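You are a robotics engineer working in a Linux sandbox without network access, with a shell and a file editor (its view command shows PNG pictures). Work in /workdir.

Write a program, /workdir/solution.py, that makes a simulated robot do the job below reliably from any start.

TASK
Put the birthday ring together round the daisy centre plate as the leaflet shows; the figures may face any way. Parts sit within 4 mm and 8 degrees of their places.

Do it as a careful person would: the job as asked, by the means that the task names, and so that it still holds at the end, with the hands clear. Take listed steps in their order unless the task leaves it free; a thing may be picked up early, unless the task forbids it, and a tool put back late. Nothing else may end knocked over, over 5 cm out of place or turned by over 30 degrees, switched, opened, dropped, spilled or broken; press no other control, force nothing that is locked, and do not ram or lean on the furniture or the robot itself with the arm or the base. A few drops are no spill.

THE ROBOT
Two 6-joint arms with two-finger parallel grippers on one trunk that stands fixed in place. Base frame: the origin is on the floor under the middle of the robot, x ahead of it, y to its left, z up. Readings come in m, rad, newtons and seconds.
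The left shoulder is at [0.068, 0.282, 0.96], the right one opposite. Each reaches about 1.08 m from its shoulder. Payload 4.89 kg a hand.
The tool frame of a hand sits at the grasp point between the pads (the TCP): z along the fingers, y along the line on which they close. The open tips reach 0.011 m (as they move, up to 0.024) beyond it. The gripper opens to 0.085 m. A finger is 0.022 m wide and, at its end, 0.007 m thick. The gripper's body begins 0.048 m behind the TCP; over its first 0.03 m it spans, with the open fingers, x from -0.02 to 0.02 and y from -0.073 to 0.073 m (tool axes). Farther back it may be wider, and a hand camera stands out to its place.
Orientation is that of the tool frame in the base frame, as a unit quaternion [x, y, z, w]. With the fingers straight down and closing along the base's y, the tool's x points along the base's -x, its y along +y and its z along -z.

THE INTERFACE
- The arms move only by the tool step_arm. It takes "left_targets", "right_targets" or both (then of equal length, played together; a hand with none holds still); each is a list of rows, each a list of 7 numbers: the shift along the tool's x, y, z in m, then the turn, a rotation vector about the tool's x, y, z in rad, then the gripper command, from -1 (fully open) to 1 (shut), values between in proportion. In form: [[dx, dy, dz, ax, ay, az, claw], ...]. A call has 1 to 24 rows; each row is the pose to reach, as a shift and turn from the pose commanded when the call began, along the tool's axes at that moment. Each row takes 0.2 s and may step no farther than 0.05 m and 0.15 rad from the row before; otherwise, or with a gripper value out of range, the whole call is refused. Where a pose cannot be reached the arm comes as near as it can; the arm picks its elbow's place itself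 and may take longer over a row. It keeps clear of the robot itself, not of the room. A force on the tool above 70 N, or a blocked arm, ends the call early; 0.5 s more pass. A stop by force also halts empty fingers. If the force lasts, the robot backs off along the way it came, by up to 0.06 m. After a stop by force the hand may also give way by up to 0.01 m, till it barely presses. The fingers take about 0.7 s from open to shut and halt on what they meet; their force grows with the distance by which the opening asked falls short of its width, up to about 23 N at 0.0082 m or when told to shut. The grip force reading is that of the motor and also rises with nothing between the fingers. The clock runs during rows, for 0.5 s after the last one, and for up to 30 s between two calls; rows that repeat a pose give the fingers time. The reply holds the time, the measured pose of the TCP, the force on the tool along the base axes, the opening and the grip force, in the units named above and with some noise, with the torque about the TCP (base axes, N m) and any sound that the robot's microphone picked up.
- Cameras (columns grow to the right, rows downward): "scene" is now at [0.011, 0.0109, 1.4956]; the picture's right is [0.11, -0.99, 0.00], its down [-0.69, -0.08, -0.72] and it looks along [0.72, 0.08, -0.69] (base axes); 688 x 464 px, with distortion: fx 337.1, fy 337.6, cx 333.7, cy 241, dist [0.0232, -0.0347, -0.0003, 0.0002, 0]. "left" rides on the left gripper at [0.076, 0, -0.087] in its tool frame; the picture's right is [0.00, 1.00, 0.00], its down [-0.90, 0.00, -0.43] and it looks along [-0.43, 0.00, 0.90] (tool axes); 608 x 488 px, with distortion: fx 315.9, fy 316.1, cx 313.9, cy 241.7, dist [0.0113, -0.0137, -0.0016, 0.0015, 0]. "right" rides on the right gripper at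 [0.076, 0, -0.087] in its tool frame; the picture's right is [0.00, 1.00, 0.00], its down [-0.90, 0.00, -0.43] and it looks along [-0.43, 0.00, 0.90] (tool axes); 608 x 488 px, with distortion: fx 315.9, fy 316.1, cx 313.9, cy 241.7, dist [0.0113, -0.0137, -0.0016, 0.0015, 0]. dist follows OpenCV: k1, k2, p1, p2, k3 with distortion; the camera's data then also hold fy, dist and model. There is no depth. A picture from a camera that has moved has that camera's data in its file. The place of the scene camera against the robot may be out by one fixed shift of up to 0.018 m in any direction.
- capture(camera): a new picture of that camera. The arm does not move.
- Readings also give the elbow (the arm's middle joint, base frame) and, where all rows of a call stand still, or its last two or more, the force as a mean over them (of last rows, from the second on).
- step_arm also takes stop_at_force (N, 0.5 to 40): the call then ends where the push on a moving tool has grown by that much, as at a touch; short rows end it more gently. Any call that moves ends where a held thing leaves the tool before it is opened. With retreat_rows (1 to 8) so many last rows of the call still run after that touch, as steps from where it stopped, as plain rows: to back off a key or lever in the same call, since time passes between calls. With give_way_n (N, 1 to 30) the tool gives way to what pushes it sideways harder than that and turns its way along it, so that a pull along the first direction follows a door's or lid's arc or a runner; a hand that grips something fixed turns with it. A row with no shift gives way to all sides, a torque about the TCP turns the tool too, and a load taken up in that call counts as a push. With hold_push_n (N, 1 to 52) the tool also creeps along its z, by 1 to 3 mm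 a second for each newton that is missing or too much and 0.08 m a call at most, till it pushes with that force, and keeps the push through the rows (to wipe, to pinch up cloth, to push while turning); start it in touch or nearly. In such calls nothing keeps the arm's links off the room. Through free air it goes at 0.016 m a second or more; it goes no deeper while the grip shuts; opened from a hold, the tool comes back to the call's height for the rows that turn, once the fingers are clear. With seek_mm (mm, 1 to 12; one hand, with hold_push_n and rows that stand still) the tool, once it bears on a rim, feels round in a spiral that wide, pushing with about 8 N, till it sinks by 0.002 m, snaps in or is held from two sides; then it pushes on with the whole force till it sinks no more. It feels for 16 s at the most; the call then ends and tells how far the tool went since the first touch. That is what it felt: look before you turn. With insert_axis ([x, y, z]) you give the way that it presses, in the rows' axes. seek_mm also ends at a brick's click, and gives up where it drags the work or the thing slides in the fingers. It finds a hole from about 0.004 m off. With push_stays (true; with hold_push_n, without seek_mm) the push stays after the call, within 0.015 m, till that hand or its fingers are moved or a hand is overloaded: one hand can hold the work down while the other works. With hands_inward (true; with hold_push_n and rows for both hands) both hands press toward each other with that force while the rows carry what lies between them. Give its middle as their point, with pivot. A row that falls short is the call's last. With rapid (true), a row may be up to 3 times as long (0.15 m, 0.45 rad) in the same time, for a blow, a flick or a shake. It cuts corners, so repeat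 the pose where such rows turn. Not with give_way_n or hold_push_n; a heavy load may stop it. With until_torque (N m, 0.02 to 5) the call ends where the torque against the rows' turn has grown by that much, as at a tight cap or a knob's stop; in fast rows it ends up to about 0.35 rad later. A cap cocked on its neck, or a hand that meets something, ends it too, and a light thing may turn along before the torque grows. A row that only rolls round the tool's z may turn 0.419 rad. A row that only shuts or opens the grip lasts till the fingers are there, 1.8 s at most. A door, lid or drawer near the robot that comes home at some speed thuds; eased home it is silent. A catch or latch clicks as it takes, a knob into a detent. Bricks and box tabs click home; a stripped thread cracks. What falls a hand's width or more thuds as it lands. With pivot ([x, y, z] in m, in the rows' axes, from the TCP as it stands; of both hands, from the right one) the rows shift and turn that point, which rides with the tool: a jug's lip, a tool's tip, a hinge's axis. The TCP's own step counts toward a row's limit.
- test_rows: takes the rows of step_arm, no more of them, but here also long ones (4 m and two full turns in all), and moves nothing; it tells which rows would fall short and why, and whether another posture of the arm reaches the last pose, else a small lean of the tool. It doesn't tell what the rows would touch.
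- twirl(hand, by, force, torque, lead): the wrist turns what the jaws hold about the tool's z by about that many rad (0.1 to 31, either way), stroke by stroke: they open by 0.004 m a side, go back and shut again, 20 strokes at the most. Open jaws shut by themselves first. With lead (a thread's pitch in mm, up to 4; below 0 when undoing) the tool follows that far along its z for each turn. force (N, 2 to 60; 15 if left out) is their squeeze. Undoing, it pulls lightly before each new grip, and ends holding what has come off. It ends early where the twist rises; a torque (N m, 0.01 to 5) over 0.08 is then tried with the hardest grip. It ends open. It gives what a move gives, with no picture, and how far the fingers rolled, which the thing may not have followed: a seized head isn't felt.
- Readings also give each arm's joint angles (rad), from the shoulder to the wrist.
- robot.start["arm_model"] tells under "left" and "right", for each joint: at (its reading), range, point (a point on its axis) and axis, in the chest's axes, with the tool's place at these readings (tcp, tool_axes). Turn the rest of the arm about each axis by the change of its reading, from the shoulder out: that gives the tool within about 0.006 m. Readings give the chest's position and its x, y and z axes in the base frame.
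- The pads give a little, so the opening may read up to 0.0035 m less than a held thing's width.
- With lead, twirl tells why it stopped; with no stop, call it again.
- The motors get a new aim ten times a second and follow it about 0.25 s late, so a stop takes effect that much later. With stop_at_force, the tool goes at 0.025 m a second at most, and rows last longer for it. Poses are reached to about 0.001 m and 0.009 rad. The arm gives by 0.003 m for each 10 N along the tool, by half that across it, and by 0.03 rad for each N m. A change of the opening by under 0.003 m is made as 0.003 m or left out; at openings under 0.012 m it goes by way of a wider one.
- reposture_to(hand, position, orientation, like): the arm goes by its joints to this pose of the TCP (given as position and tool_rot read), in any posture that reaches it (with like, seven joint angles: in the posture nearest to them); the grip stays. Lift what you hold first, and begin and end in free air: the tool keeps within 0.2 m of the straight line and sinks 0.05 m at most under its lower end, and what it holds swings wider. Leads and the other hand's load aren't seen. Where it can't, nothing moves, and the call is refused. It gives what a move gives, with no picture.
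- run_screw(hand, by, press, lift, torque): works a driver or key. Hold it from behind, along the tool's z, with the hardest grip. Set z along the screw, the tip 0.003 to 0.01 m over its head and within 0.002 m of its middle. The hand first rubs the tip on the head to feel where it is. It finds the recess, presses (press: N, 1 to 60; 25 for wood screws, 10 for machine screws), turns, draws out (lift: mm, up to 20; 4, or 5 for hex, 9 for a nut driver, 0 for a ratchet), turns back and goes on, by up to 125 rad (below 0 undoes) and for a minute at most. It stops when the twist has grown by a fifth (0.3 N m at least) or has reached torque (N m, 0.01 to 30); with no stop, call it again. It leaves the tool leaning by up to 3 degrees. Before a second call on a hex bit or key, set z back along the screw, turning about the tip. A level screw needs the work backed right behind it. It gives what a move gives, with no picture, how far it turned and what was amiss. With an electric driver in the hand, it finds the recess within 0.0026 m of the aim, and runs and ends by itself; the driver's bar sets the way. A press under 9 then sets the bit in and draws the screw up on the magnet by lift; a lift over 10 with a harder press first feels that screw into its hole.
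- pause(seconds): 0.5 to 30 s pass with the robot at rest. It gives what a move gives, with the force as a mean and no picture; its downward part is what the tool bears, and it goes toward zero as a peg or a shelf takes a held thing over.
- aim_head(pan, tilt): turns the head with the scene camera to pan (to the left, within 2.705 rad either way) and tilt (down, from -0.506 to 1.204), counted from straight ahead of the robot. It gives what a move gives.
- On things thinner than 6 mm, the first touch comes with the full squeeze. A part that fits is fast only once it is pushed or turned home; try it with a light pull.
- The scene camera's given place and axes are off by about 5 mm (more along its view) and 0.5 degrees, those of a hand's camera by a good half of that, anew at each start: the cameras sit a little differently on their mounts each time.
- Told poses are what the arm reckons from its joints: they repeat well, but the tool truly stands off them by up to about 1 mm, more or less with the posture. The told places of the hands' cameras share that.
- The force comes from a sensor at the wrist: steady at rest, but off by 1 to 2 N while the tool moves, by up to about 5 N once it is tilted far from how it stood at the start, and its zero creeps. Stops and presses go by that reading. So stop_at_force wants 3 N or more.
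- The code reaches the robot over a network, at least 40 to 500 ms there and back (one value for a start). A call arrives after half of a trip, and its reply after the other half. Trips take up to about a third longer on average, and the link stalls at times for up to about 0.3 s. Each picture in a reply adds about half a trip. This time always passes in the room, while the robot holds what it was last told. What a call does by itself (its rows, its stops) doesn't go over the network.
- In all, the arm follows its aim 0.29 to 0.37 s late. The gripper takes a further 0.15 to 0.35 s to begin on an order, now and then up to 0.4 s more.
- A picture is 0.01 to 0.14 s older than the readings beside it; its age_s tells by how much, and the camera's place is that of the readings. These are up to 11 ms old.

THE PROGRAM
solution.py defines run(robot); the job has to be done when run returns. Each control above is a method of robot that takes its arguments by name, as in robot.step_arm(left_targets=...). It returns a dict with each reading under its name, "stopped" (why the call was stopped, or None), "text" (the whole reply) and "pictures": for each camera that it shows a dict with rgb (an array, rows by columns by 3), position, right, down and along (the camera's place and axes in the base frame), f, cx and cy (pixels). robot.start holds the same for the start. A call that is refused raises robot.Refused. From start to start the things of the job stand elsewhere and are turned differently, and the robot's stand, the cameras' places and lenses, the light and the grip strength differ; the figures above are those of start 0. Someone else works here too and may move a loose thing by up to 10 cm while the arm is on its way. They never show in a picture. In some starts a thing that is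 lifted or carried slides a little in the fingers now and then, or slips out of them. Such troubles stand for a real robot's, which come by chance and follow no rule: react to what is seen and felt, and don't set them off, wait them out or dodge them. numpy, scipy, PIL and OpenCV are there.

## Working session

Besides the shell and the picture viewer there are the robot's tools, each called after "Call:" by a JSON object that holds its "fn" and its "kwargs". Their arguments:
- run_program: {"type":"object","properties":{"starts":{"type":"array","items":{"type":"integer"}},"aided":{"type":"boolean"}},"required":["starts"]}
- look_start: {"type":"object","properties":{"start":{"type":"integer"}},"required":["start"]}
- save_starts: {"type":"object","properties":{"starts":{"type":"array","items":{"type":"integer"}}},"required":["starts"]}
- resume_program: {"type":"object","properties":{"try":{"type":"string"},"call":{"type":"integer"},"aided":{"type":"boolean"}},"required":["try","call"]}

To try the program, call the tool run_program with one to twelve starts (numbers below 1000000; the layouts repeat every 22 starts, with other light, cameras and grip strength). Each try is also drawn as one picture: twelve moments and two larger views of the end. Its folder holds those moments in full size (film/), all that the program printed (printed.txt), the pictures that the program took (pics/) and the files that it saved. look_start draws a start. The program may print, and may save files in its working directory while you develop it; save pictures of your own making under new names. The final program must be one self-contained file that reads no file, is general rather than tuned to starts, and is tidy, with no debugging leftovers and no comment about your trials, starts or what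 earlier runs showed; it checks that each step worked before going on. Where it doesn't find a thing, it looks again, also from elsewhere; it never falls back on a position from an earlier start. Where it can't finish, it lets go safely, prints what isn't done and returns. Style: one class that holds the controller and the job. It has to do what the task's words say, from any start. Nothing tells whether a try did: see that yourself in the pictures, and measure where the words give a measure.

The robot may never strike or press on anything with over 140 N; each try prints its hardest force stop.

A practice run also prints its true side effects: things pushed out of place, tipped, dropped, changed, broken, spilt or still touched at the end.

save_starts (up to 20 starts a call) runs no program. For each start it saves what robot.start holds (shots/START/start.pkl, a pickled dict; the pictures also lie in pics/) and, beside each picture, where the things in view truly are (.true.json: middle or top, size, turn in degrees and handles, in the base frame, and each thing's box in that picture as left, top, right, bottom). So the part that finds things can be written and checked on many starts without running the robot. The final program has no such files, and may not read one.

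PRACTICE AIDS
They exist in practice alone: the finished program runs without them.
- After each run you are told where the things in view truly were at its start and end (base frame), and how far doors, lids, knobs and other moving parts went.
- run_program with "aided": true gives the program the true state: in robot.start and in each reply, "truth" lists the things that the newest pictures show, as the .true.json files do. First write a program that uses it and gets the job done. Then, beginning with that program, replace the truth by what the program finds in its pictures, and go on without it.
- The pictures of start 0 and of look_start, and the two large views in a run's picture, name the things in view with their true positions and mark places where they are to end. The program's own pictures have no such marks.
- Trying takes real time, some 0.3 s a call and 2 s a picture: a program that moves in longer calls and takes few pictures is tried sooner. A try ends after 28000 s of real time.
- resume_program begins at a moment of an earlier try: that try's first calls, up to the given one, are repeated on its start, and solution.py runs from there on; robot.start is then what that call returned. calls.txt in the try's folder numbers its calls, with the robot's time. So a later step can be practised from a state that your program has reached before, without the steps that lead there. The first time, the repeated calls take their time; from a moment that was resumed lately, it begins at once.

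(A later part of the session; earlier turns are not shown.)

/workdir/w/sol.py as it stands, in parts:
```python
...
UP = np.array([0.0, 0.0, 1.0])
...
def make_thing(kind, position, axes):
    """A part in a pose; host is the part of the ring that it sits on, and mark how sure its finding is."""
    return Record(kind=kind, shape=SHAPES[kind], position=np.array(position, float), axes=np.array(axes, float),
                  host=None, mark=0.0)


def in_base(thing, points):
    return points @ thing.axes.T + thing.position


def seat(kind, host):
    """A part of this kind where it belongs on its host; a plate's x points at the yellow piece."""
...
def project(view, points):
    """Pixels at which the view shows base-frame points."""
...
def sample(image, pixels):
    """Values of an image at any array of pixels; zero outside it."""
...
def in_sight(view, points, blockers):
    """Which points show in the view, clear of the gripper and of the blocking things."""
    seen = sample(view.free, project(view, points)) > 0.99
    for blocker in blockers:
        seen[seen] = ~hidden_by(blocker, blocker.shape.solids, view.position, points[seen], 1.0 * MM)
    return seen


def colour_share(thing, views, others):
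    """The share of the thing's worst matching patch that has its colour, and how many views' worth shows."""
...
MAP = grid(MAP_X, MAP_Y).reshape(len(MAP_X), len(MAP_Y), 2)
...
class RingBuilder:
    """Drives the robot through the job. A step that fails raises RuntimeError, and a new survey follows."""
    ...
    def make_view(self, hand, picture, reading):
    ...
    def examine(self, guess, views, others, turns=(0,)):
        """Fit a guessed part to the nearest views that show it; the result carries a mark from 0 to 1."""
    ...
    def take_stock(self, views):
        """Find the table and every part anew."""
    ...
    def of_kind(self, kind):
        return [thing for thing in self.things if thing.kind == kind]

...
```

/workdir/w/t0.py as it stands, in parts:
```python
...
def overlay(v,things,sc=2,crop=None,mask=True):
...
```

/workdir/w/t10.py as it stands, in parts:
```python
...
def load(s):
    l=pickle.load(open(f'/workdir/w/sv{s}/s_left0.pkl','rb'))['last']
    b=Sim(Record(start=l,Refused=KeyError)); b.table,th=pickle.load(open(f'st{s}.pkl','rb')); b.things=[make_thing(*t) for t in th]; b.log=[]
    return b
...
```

```bash
cd /workdir; head -130 runs/013_start10/printed.txt | cut -c1-170
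```

```text
  51.1 stock z 0.7404 unseen [] ra79 ye95 or97 bl94 gr94 pl88 ho85 ho83 ho83 ho81 fi72 he91 la80 da72 ca88 ca84 ca80 ca79
  51.1 MOVE plate left to table cost 0.1 [728.7 217.4] [740.7 217.4] [17.8  0. ] [17.8  0. ]
  74.7   #14 confirm plate True 0.86/393 moved [-0.1 -0.1 -0.4] err [-0.4  0.3 -0.2 -0.2]
  78.1   feel 0.2 [ 0.6 -0.3]  [ 0.3 -0.7 -0.4]
  81.1   feel -0.6 [-0.3  0.4]  [-0.4 -0.2 -0.5]
  83.9   #15 confirm plate True 0.87/395 moved [-0.4  0.3 -0.7] err [ 0.   0.1 -0.2  0.3]
  83.9 MOVE yellow left to plate cost 0.5 [630.8 469.9] [654.1 191.2] [65.6  8. ] [107.3   8. ]
  90.0   #16 confirm yellow True 0.94/178 moved [-0.8 -0.5 -0.4] err [-0.3 -0.5  0.2 -0.3]
  93.4   feel -0.6 [0.6 0.2]  [-0.3 -0.5 -0.4]
 101.9   #17 load 0.9696969696969697 moved [-0.3  0.6 -0.5] [ 0.  -0.1  0.3] err [ 0.1  0.   0.5 -0.1] open 50.8
 101.9   #17 confirm plate True 0.87/290 moved [-0.1 -0.4  0.2] err [-0.  -0.4 -0.1  0.3]
 107.6   feel 2.3 [ 0.4 -0.6] stop [-0.5 -0.4  0. ]
 110.4   #18 confirm plate True 0.89/314 moved [ 0.   0.3 -0.2] err [-0.  -0.1 -0.3  0.1]
 110.4   #18 confirm yellow True 0.98/169 moved [-0.3  0.8  0.2] err [ 0.2  0.1  0.1 -0.5]
 110.4 MOVE green left to plate cost 0.4 [892.4 488.4] [713.5 303.9] [-75.  -8.] [17.1 -8. ]
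 120.5   #19 confirm green True 0.95/155 moved [-0.4 -0.3  0.4] err [-0.2 -0.3  0.1 -0.3]
 123.8   feel 0.1 [-0.3 -0.1]  [-0.8 -0.2 -0.3]
 133.4   #20 load 0.8877551020408163 moved [-0.3  0.5  0.1] [ 0.  -0.1 -0.2] err [ 0.3 -0.5  0.   0.2] open 50.8
 133.4   #20 confirm plate True 0.90/183 moved [ 0.2  0.1 -0.1] err [ 0.2  0.  -0.4  0.2]
 138.8   feel 1.9 [ 0.5 -0.2] stop [-0.3 -0.2  0.2]
 141.8   #21 confirm plate True 0.96/214 moved [0.2 0.2 0.1] err [ 0.4  0.2 -0.3  0.1]
 141.8   #21 confirm green True 0.92/154 moved [0.  0.5 0.4] err [1.  0.3 0.  0.2]
 141.8 MOVE blue left to plate cost 1.8 [777.5 457.5] [826.5 244.6] [51.6  0. ] [77.1  0. ]
 147.1   #22 confirm blue True 0.97/152 moved [-0.4  0.  -0.3] err [-0.2 -0.1  0.  -0.3]
 150.6   feel -0.2 [-0.  -0.6]  [-0.2  0.  -0.2]
 158.9   #23 load 0.9342105263157895 moved [-0.3 -0.1 -0.1] [-0.   0.1 -0.3] err [-0.  -0.3  0.1 -0.5] open 50.8
 158.9   #23 confirm plate True 0.91/258 moved [-0.5  0.2  0.4] err [-0.   0.4  0.2  0.1]
 164.0   feel 1.4 [0.5 0.4]  [ 0.  -0.4  2.1]
 166.8   #24 confirm plate True 0.90/271 moved [-0.1 -0.1 -0.3] err [-0.1  0.3 -0.1  0.2]
 166.8   #24 confirm blue True 0.94/151 moved [-0.2 -0.3 -0.3] err [-0.8 -0.7 -0.1  0.1]
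 166.8 MOVE orange left to plate cost 0.4 [920.5 202. ] [766.5 132.4] [98.5 -8. ] [17.2 -8. ]
 171.7   #25 confirm orange True 0.97/154 moved [ 0.2  0.  -0. ] err [-0.7 -0.4  0.3 -0.5]
 175.0   feel -0.2 [-0.  -0.1]  [ 0.1 -1.2 -0.1]
 184.1   #26 load 0.98989898989899 moved [ 0.6 -0.4  0.4] [-0.   0.1 -0.3] err [-0.8 -0.4 -0.2  0.2] open 50.8
 184.1   #26 confirm plate True 0.92/168 moved [ 0.3 -0.  -0.2] err [ 0.2  0.3 -0.3  0.2]
 189.2   feel 2.0 [ 0.1 -0.2]  [-1.4  0.7  3. ]
 192.0   #27 confirm plate True 0.95/183 moved [ 0.1 -0.1  0.3] err [0.3 0.3 0.  0.2]
 192.0   #27 confirm orange True 0.99/149 moved [0.3 0.1 0.4] err [0.3 0.4 0.1 0.1]
 192.0 MOVE holder left to blue cost 0.0 [645.5 -57.3] [830.2 210.2] [-30.4   0. ] [-30.   0.]
 199.5   #28 confirm holder True 0.88/92 moved [ 0.8 -0.8  0.2] err [ 0.2 -0.1  0.3  0. ]
 202.7   feel 0.3 [0.1 0.2]  [-0.5 -0.6 -0.4]
 210.8   #29 load 0.65625 moved [-0.  0. -0.] [ 0.  0. -0.] err [ 1.4 -0.8  0.2  0. ] open 14.8
 210.8   #29 confirm blue True 0.98/126 moved [-0.  -0.1  0.2] err [-0.5 -0.7  0.2 -0.1]
 215.1   feel 1.7 [ 0.  -0.3]  [ 0.2 -0.4  2.3]
 217.9   #30 confirm blue True 0.94/123 moved [-0.2 -0.1 -0.1] err [ 0.2  0.2  0.1 -0.4]
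 217.9   #30 confirm holder True 0.90/92 moved [-0.3 -0.2  0.2] err [ 0.8 -0.2  0.4  0. ]
 217.9 MOVE holder left to yellow cost 0.1 [ 645.5 -161. ] [650.1 227.9] [-42.8   0. ] [-30.   0.]
 225.1   #31 confirm holder True 0.92/92 moved [ 1.2 -0.9  0.3] err [ 0.7 -0.9  0.3  0. ]
 228.4   feel -0.8 [-0.1 -0.1]  [-0.2 -0.3 -0.3]
 237.1   #32 load 0.6129032258064516 moved [ 0.1 -0.   0.1] [ 0. -0. -0.] err [ 1.  -1.   0.2  0. ] open 14.4
 237.1   #32 confirm yellow True 0.96/108 moved [ 0.5 -1.1 -0. ] err [ 0.2  0.8  0.5 -0.6]
 241.7   feel 1.1 [ 0.7 -0.1]  [-0.4 -0.2  2.4]
 244.4   #33 confirm yellow True 0.96/113 moved [-0.4  0.2 -0.2] err [-0.2 -0.   0.3 -0.6]
 244.4   #33 confirm holder True 0.75/92 moved [-0.8  0.5  0.2] err [0.2 0.3 0.8 0. ]
 244.4 MOVE holder left to green cost 1.6 [924.1  -5.4] [748.4 308.5] [-17.3  22. ] [ 0. 22.]
 250.6   #34 confirm holder True 0.86/96 moved [ 0.7 -0.2 -0. ] err [ 0.8 -0.6  0.7 -0. ]
 253.8   feel 0.0 [0.2 0.7]  [ 0.5 -2.5 -0.5]
 262.2   #35 load 0.6206896551724138 moved [-0.3 -0.2 -0.1] [-0.  0.  0.] err [ 0.7 -0.5  0.5 -0. ] open 15.6
 262.2   #35 confirm green True 0.83/143 moved [-0.  -0.6 -0.1] err [0.2 0.2 0.1 0.1]
 266.6   feel 2.0 [-0.3 -0.1]  [-0.3 -2.   3.8]
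 269.8   #36 confirm green True 0.82/137 moved [-0.7  0.1  0.1] err [-0.5  0.3  0.2  0.2]
 269.8   #36 confirm holder True 0.74/85 moved [0.3 0.  0.1] err [ 1.4 -0.3  0.2 -0. ]
 269.8 MOVE holder right to orange cost 0.2 [ 917.2 -169. ] [730.3 128.8] [12.6  8. ] [30.  8.]
 279.4   #37 confirm holder True 0.91/99 moved [-0.6  0.  -0. ] err [-1.4  0.1  0.1 -0. ]
 282.6   feel 0.5 [0.  0.2]  [-0.1 -0.3 -0.5]
 290.6   #38 load 0.5789473684210527 moved [-0.2  0.1 -0.1] [ 0.  0. -0.] err [-1.3 -0.  -0.1 -0. ] open 14.8
 290.6   #38 confirm orange True 0.93/107 moved [ 0.5  0.2 -0.4] err [-1.1  0.5 -0.4  0.2]
 295.2   feel 1.9 [ 0.2 -0.3]  [-1.  -0.8  4.1]
 298.4   #39 confirm orange True 0.92/141 moved [ 0.2 -0.5 -0.3] err [-0.9  0.  -0.7 -0.6]
 298.4   #39 confirm holder True 0.90/92 moved [-0.3 -0.6  0.2] err [-1.2  0.2 -0.2 -0. ]
 298.4 MOVE daisy right to yellow cost 0.1 [ 856.2 -187. ] [670.1 159.8] [-70.8   0. ] [30.  0.]
 304.3   #40 confirm daisy True 0.94/108 moved [-0.4  1.  -0. ] err [-1.2  1.  -0.8 -0.6]
 308.5   feel -0.3 [-0.1  0.4]  [-0.2 -0.9 -0.2]
 317.3   #41 load 0.85 moved [ 0.2 -0.2  0.1] [-0. -0. -0.] err [-0.8 -0.2 -0.7 -0.1] open 8.1
 317.3   #41 confirm yellow True 0.97/165 moved [-0.1  1.4 -0.3] err [-1.  -0.3 -0.7 -0.5]
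 321.7   feel 2.3 [-0.3 -0.3]  [-1.1 -0.7  3.9]
 325.1   #42 confirm yellow True 0.96/168 moved [-0.2 -0.2 -0.1] err [-1.1 -0.6 -0.8  0.1]
 325.1   #42 confirm daisy True 0.77/84 moved [0.7 0.  0.1] err [-0.1 -0.2 -1.6  0. ]
 325.1 MOVE heart right to table cost 4.0 [ 941.7 -114.2] [664.  12.] [19.5 15. ] [60. 15.]
 330.7   #43 confirm heart True 0.82/114 moved [-0.6  0.4 -0.3] err [-0.8  0.2 -0.6  0. ]
 334.5   feel 0.4 [0.3 0. ]  [-0.3  0.4  0.3]
 342.3   #44 load 0.8068181818181818 moved [ 0.3 -0.5  0.4] [-0.  -0.3  0.1] err [-0.5 -0.4 -0.8 -0.2] open 33.5
 345.9   feel 0.3 [-0.8  0.5]  [-0.3 -0.3  0.2]
 348.9   #45 confirm heart True 0.73/114 moved [-0.6 -0.3 -0.2] err [-1.5 -0.1  0.2 -0.3]
 348.9 MOVE heart left to green cost 0.0 [662.5  11.9] [682.1 287.5] [-30.3   0. ] [-0.  0.]
 358.5   #46 confirm heart True 0.92/95 moved [1.6 0.1 0. ] err [ 0.1 -0.   0.3  0.7]
 362.5   feel -0.5 [-0.  -0.1]  [-0.1 -0.3 -0.7]
 370.1   #47 load 1.0 moved [ 0.1  0.1 -0. ] [-0.   0.1  0. ] err [ 0.5 -0.3 -0.  -0.1] open 8.1
 370.1   #47 confirm green True 0.88/112 moved [0.  0.1 0.1] err [-0.   0.1 -0.8  0.4]
 374.6   feel 2.6 [ 0.3 -0.1] stop [ 0.1 -0.3 -0.1]
 377.6   #48 confirm green True 0.79/127 moved [-1.2 -0.4  0.2] err [-1.2 -0.3 -0.6  1. ]
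 377.6   #48 confirm heart True 0.92/72 moved [0.4 0.  0.1] err [ 1.2  0.5 -0.7  0.7]
 377.6 MOVE fir left to blue cost 0.2 [ 736.1 -185.7] [808.3 276.4] [-33.5   8. ] [-0.  8.]
 381.4   #49 confirm fir True 0.82/123 moved [ 1.5 -1.   0.2] 
 385.9   feel -0.7 [0.3 0. ]  [ 0.2 -1.2 -0.3]
 395.0   #50 load 0.6060606060606061 moved [ 0.  -0.1 -0.1] [ 0.  0. -0.]  open 26.4
 395.0   #50 confirm blue True 0.94/122 moved [ 0.6 -0.7  0.6] err [-0.1  0.3 -0.3 -0.5]
 399.4   feel 2.3 [0.4 0.1]  [-0.6 -0.5  3.5]
 402.8   #51 confirm blue True 0.93/121 moved [-0.6  0.2  0. ] err [-0.7 -0.6 -0.3 -0.1]
 402.8   #51 confirm fir True 0.70/101 moved [-0.2  0.3  0.2] 
 402.8 MOVE ladybird left to orange cost 0.1 [668.   76.1] [796.3 149.2] [-90.6  -0. ] [-15.   0.]
 407.0   #52 confirm ladybird True 0.82/97 moved [ 0.6 -0.8 -0.1] err [ 0.6 -0.7  0.2  0.3]
 411.4   feel 0.1 [ 0.2 -0.1]  [ 0.  -0.6  0.1]
 419.7   #53 load 0.8823529411764706 moved [ 0.1 -0.   0. ] [-0. -0.  0.] err [ 0.2  0.1 -0.2  0.4] open 8.1
 419.7   #53 confirm orange False 0.97/119 moved [0. 0. 0.] err [-1.4  0.8 -0.2 -1.1]
Setback: the orange is not where it was
 425.0   #54 load 0.9411764705882353 moved [0.1 0.1 0.1] [ 0.  -0.1  0. ] err [ 0.3  0.3 -0.3 -0.1] open 8.1
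 428.6   feel 2.4 [ 0.1 -0.1]  [-0.9 -0.3  3.8]
 432.2   #55 confirm ladybird True 0.85/97 moved [ 0.6  0.1 -0. ] err [ 0.8  0.4 -0.6 -0.2]
 480.5 stock z 0.7404 unseen ['daisy'] ra85 ye*86 or*80 bl*79 gr*80 pl93 ho*85 ho*74 ho*89 ho*88 fi*65 he*83 la78 ca89 ca84 ca82 ca80
 552.1 stock z 0.7404 unseen ['daisy'] ra80 ye*85 or*83 bl*80 gr*83 pl93 ho*88 ho*78 ho*89 ho*91 fi*66 he*82 la75 ca87 ca87 ca85 ca76
 622.1 stock z 0.7404 unseen ['daisy'] ra87 ye*88 or*76 bl*77 gr*76 pl93 ho*87 ho*72 ho*88 ho*89 fi*68 he*85 la76 ca86 ca83 ca80 ca79
Setback: not found: daisy
 692.0 stock z 0.7404 unseen ['daisy'] ra85 ye*84 or*86 bl*77 gr*80 pl93 ho*87 ho*80 ho*90 ho*90 fi*67 he*85 la69 ca83 ca79 ca70 ca67
 761.1 stock z 0.7404 unseen ['daisy'] ra83 ye*87 or*87 bl*79 gr*77 pl93 ho*86 ho*83 ho*89 ho*88 fi*68 he*85 la72 ca79 ca78 ca78 ca77
 829.4 stock z 0.7404 unseen ['daisy'] ra90 ye*86 or*79 bl*80 gr*81 pl93 ho*88 ho*84 ho*87 ho*90 fi*67 he*87 la70 ca83 ca81 ca78 ca70
Setback: not found: daisy
 898.5 stock z 0.7404 unseen ['daisy'] ra89 ye*86 or*89 bl*79 gr*81 pl92 ho*85 ho*78 ho*88 ho*90 fi*70 he*83 la78 ca91 ca83 ca82 ca78
 968.6 stock z 0.7404 unseen ['daisy'] ra82 ye*87 or*89 bl*78 gr*79 pl92 ho*86 ho*79 ho*87 ho*90 fi*68 he*82 la68 ca79 ca75 ca72 ca68
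1036.0 stock z 0.7404 unseen ['daisy'] ra83 ye*87 or*88 bl*80 gr*81 pl93 ho*87 ho*81 ho*87 ho*91 fi*66 he*85 la72 ca81 ca81 ca80 ca68
Setback: not found: daisy
1103.4 stock z 0.7404 unseen ['daisy'] ra81 ye*81 or*88 bl*79 gr*81 pl92 ho*88 ho*81 ho*88 ho*91 fi*70 he*87 la70 ca79 ca77 ca76 ca74
1171.2 stock z 0.7404 unseen ['daisy'] ra91 ye*88 or*78 bl*78 gr*79 pl93 ho*88 ho*82 ho*87 ho*89 fi*68 he*87 la80 ca88 ca87 ca84 ca81
1240.6 stock z 0.7404 unseen ['daisy'] ra91 ye*88 or*88 bl*78 gr*82 pl93 ho*87 ho*80 ho*88 ho*87 fi*71 he*81 la72 ca87 ca84 ca83 ca81
Setback: not found: daisy
1307.8 stock z 0.7404 unseen ['daisy'] ra80 ye*87 or*85 bl*79 gr*79 pl93 ho*87 ho*83 ho*88 ho*91 fi*69 he*84 la75 ca89 ca77 ca77 ca73
1376.4 stock z 0.7404 unseen ['daisy'] ra81 ye*85 or*89 bl*80 gr*81 pl93 ho*85 ho*82 ho*87 ho*89 fi*68 he*84 la74 ca88 ca85 ca81 ca79
1443.3 stock z 0.7404 unseen ['daisy'] ra85 ye*84 or*88 bl*81 gr*81 pl93 ho*86 ho*81 ho*87 ho*89 fi*69 he*84 la71 ca89 ca88 ca81 ca78
Setback: not found: daisy
1509.6 stock z 0.7404 unseen ['daisy'] ra86 ye*84 or*79 bl*78 gr*78 pl94 ho*88 ho*77 ho*91 ho*89 fi*66 he*80 la72 ca85 ca85 ca83 ca81
```

View /workdir/runs/013_start10/film.png

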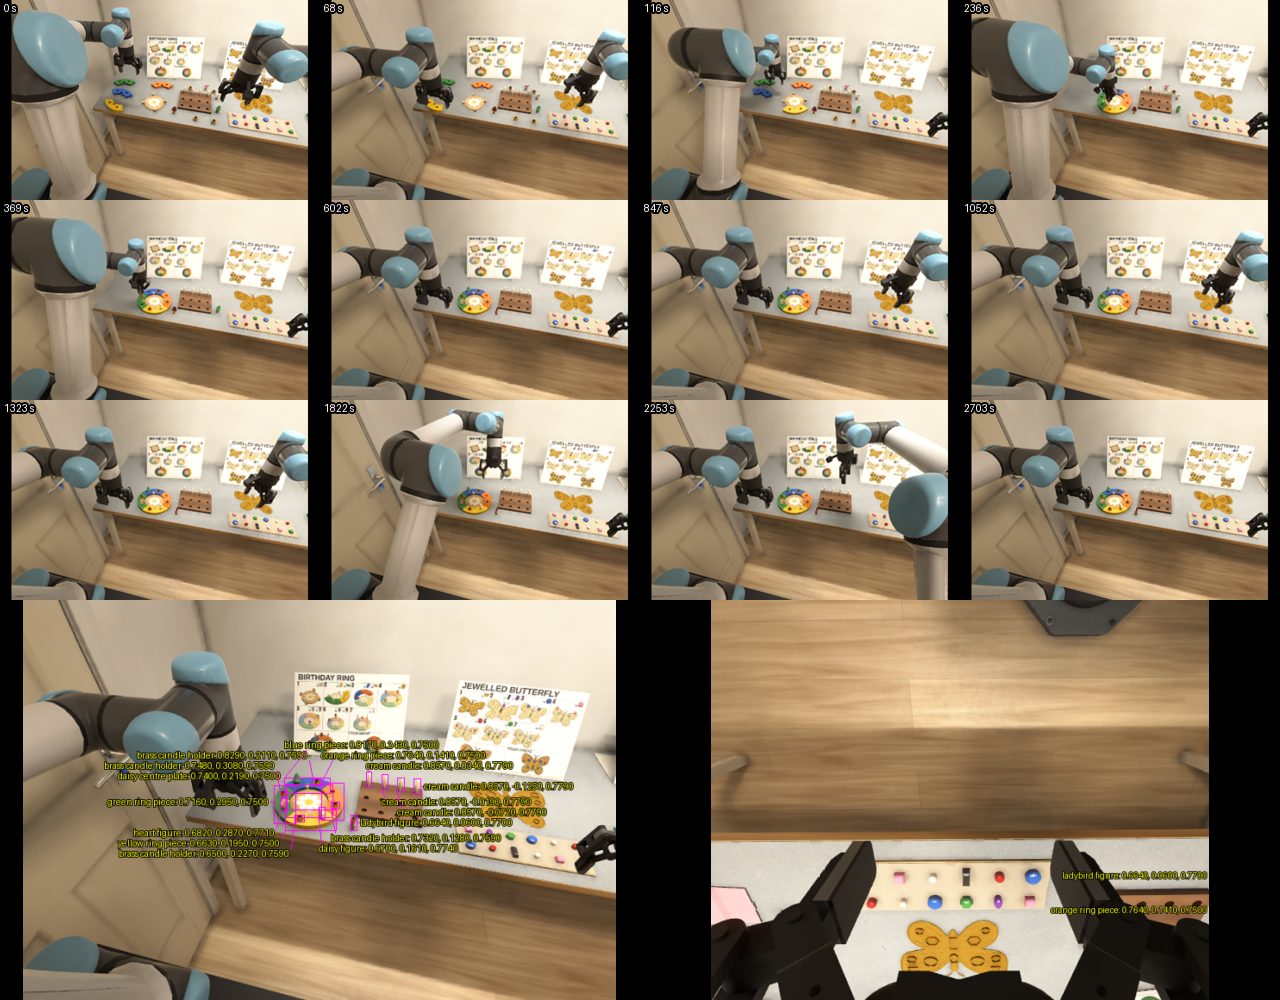

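```bash
cd /workdir/w; cat >> t0.py <<'E'

import glob
def look(run,n,b=None):
    """builder and view at the n-th look of a run"""
    run,=glob.glob('/workdir/runs/%03d_*'%run) if isinstance(run,int) else glob.glob('/workdir/runs/'+run+'*')
    f=glob.glob(run+'/**/look%03d.pkl'%n,recursive=True)[0]; d=pickle.load(open(f,'rb'))
    pics=[p for p in sorted(glob.glob(run+'/pics/*.png'),key=lambda p:int(p.split('/')[-1].split('_')[0])) if not p.split('/')[-1].startswith('000')]
    pic=dict(d['pic'],rgb=cv2.imread(pics[n-1])[...,::-1])
    if b is None:
        b=RingBuilder(Record(start=d['reading'],Refused=KeyError))
        b.mount=d['mount']; b.calibrated=d['calibrated']; b.table=Record(**d['table']); b.table.clutter=np.unpackbits(b.table.clutter)[:MAP[...,0].size].reshape(MAP.shape[:2])>0
        b.things=[make_thing(*t[:3]) for t in d['things']]
        for t,r in zip(b.things,d['things']): t.host=None if r[3] is None else b.things[r[3]]
        if d['load']: b.load=Record(**dict(d['load'],thing=b.things[d['load']['thing']]))
    v=b.make_view(d['hand'],pic,d['reading']); v.why=d['why']; v.truth=d['reading'].get('truth')
    return b,v
E
ls ../runs/013_start10 | head -5; cat > t13.py <<'E'
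from t0 import *
b,v=look(13,53); o=b.of_kind('orange')[0]
pr=in_base(o,o.shape.patches['orange'].probes); pr=pr[in_sight(v,pr,[t for t in b.things if t is not o])]
print([np.percentile(sample(c.astype(np.float32),project(v,pr)),[10,50,90]) for c in v.hsv])
ims=[overlay(v,b.things,1)]
b,_=look(13,56); vs=[look(13,n,b)[1] for n in range(56,69)]
b.take_stock(vs); vs=[look(13,n,b)[1] for n in range(56,69)]
y=b.of_kind('yellow')[0]; d=b.examine(seat('daisy',y),vs,b.things,np.arange(4)*np.pi/4)
near=sorted([v for v in vs if in_sight(v,d.position[None]+.03*UP,[])[0]],key=lambda v:np.linalg.norm(v.position-d.position))[:6]
print(d.mark,d.position-seat('daisy',y).position,colour_share(d,near,b.things))
cr=[overlay(v,b.things+[d],2,(d.position+.025*UP,50),False) for v in near]; cr+=[cr[0]*0]*(6-len(cr))
m=np.zeros((488,600,3),np.uint8); m[:400]=np.vstack([np.hstack(cr[:3]),np.hstack(cr[3:])])
cv2.imwrite('/tmp/t.png',np.hstack([ims[0],m]))
E
python t13.py
```

```text
calls.txt
film
film.png
look001.pkl
look002.pkl
[array([22.38, 24.37, 29.07]), array([0.37, 0.55, 0.77]), array([0.78, 1.08, 1.27])]
0.0 [0. 0. 0.] (np.float32(0.80056447), 4.1)
```

View /tmp/t.png

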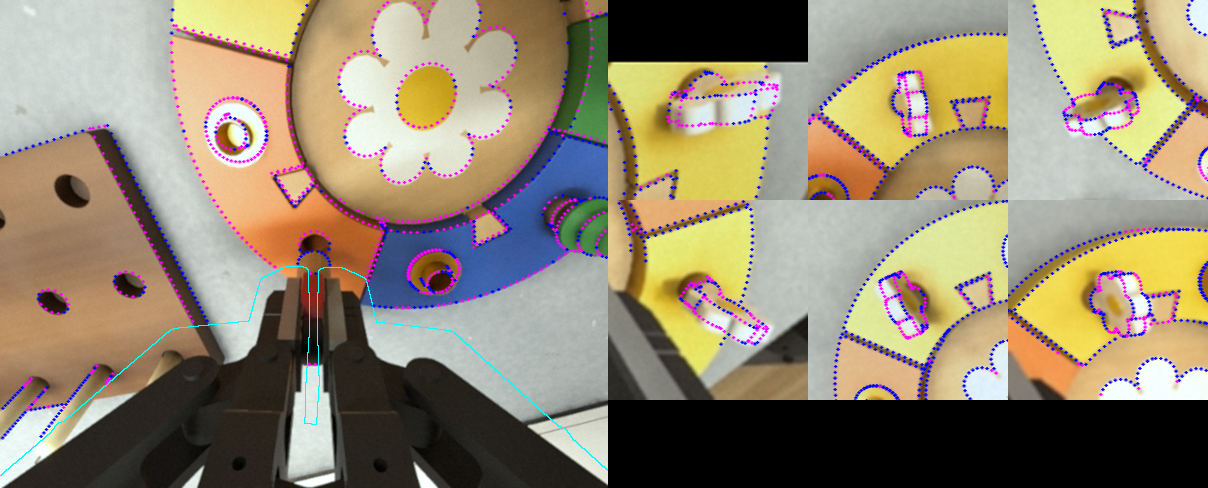

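```bash
cd /workdir/w; python - <<'E'
from t0 import *
b,v=look(13,53)
for t in v.truth: 
    if 'lady' in t['name'] or 'orange' in t['name']: print(t)
E
sed -n 1,12p ../runs/013_start10/calls.txt | cut -c1-200; ls -la --time-style=full-iso ../runs/013_start10/look0{01,13,14,20,30,40,50,55}.pkl; nproc
```

```text
{'name': 'orange ring piece', 'centre': [0.764, 0.141, 0.75], 'size': [0.068, 0.162, 0.02], 'yaw': -72.0, 'tilt': 0, 'foot_top_z': [0.74, 0.76]}
{'name': 'ladybird figure', 'centre': [0.796, 0.149, 0.811], 'size': [0.03, 0.016, 0.06], 'yaw': -15.0, 'tilt': 0, 'foot_top_z': [0.781, 0.841]}
1 2.4 s step_arm
2 3.9 s step_arm
3 4.0 s capture
4 6.0 s step_arm
5 6.1 s capture
6 10.1 s step_arm
7 10.2 s capture
8 14.2 s step_arm
9 14.3 s capture
10 17.5 s step_arm
11 20.6 s step_arm
12 20.7 s capture
-rw-r--r-- 1 agent agent 38251 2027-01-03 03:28:32.310680679 +0000 ../runs/013_start10/look001.pkl
-rw-r--r-- 1 agent agent 38254 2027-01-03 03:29:00.167313843 +0000 ../runs/013_start10/look013.pkl
-rw-r--r-- 1 agent agent 41743 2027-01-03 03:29:24.949259724 +0000 ../runs/013_start10/look014.pkl
-rw-r--r-- 1 agent agent 42204 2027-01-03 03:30:05.531075049 +0000 ../runs/013_start10/look020.pkl
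-rw-r--r-- 1 agent agent 42009 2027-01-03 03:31:14.017652280 +0000 ../runs/013_start10/look030.pkl
-rw-r--r-- 1 agent agent 42018 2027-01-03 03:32:29.455127840 +0000 ../runs/013_start10/look040.pkl
-rw-r--r-- 1 agent agent 42378 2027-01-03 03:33:53.025826613 +0000 ../runs/013_start10/look050.pkl
-rw-r--r-- 1 agent agent 42181 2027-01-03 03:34:26.604848842 +0000 ../runs/013_start10/look055.pkl
2
```

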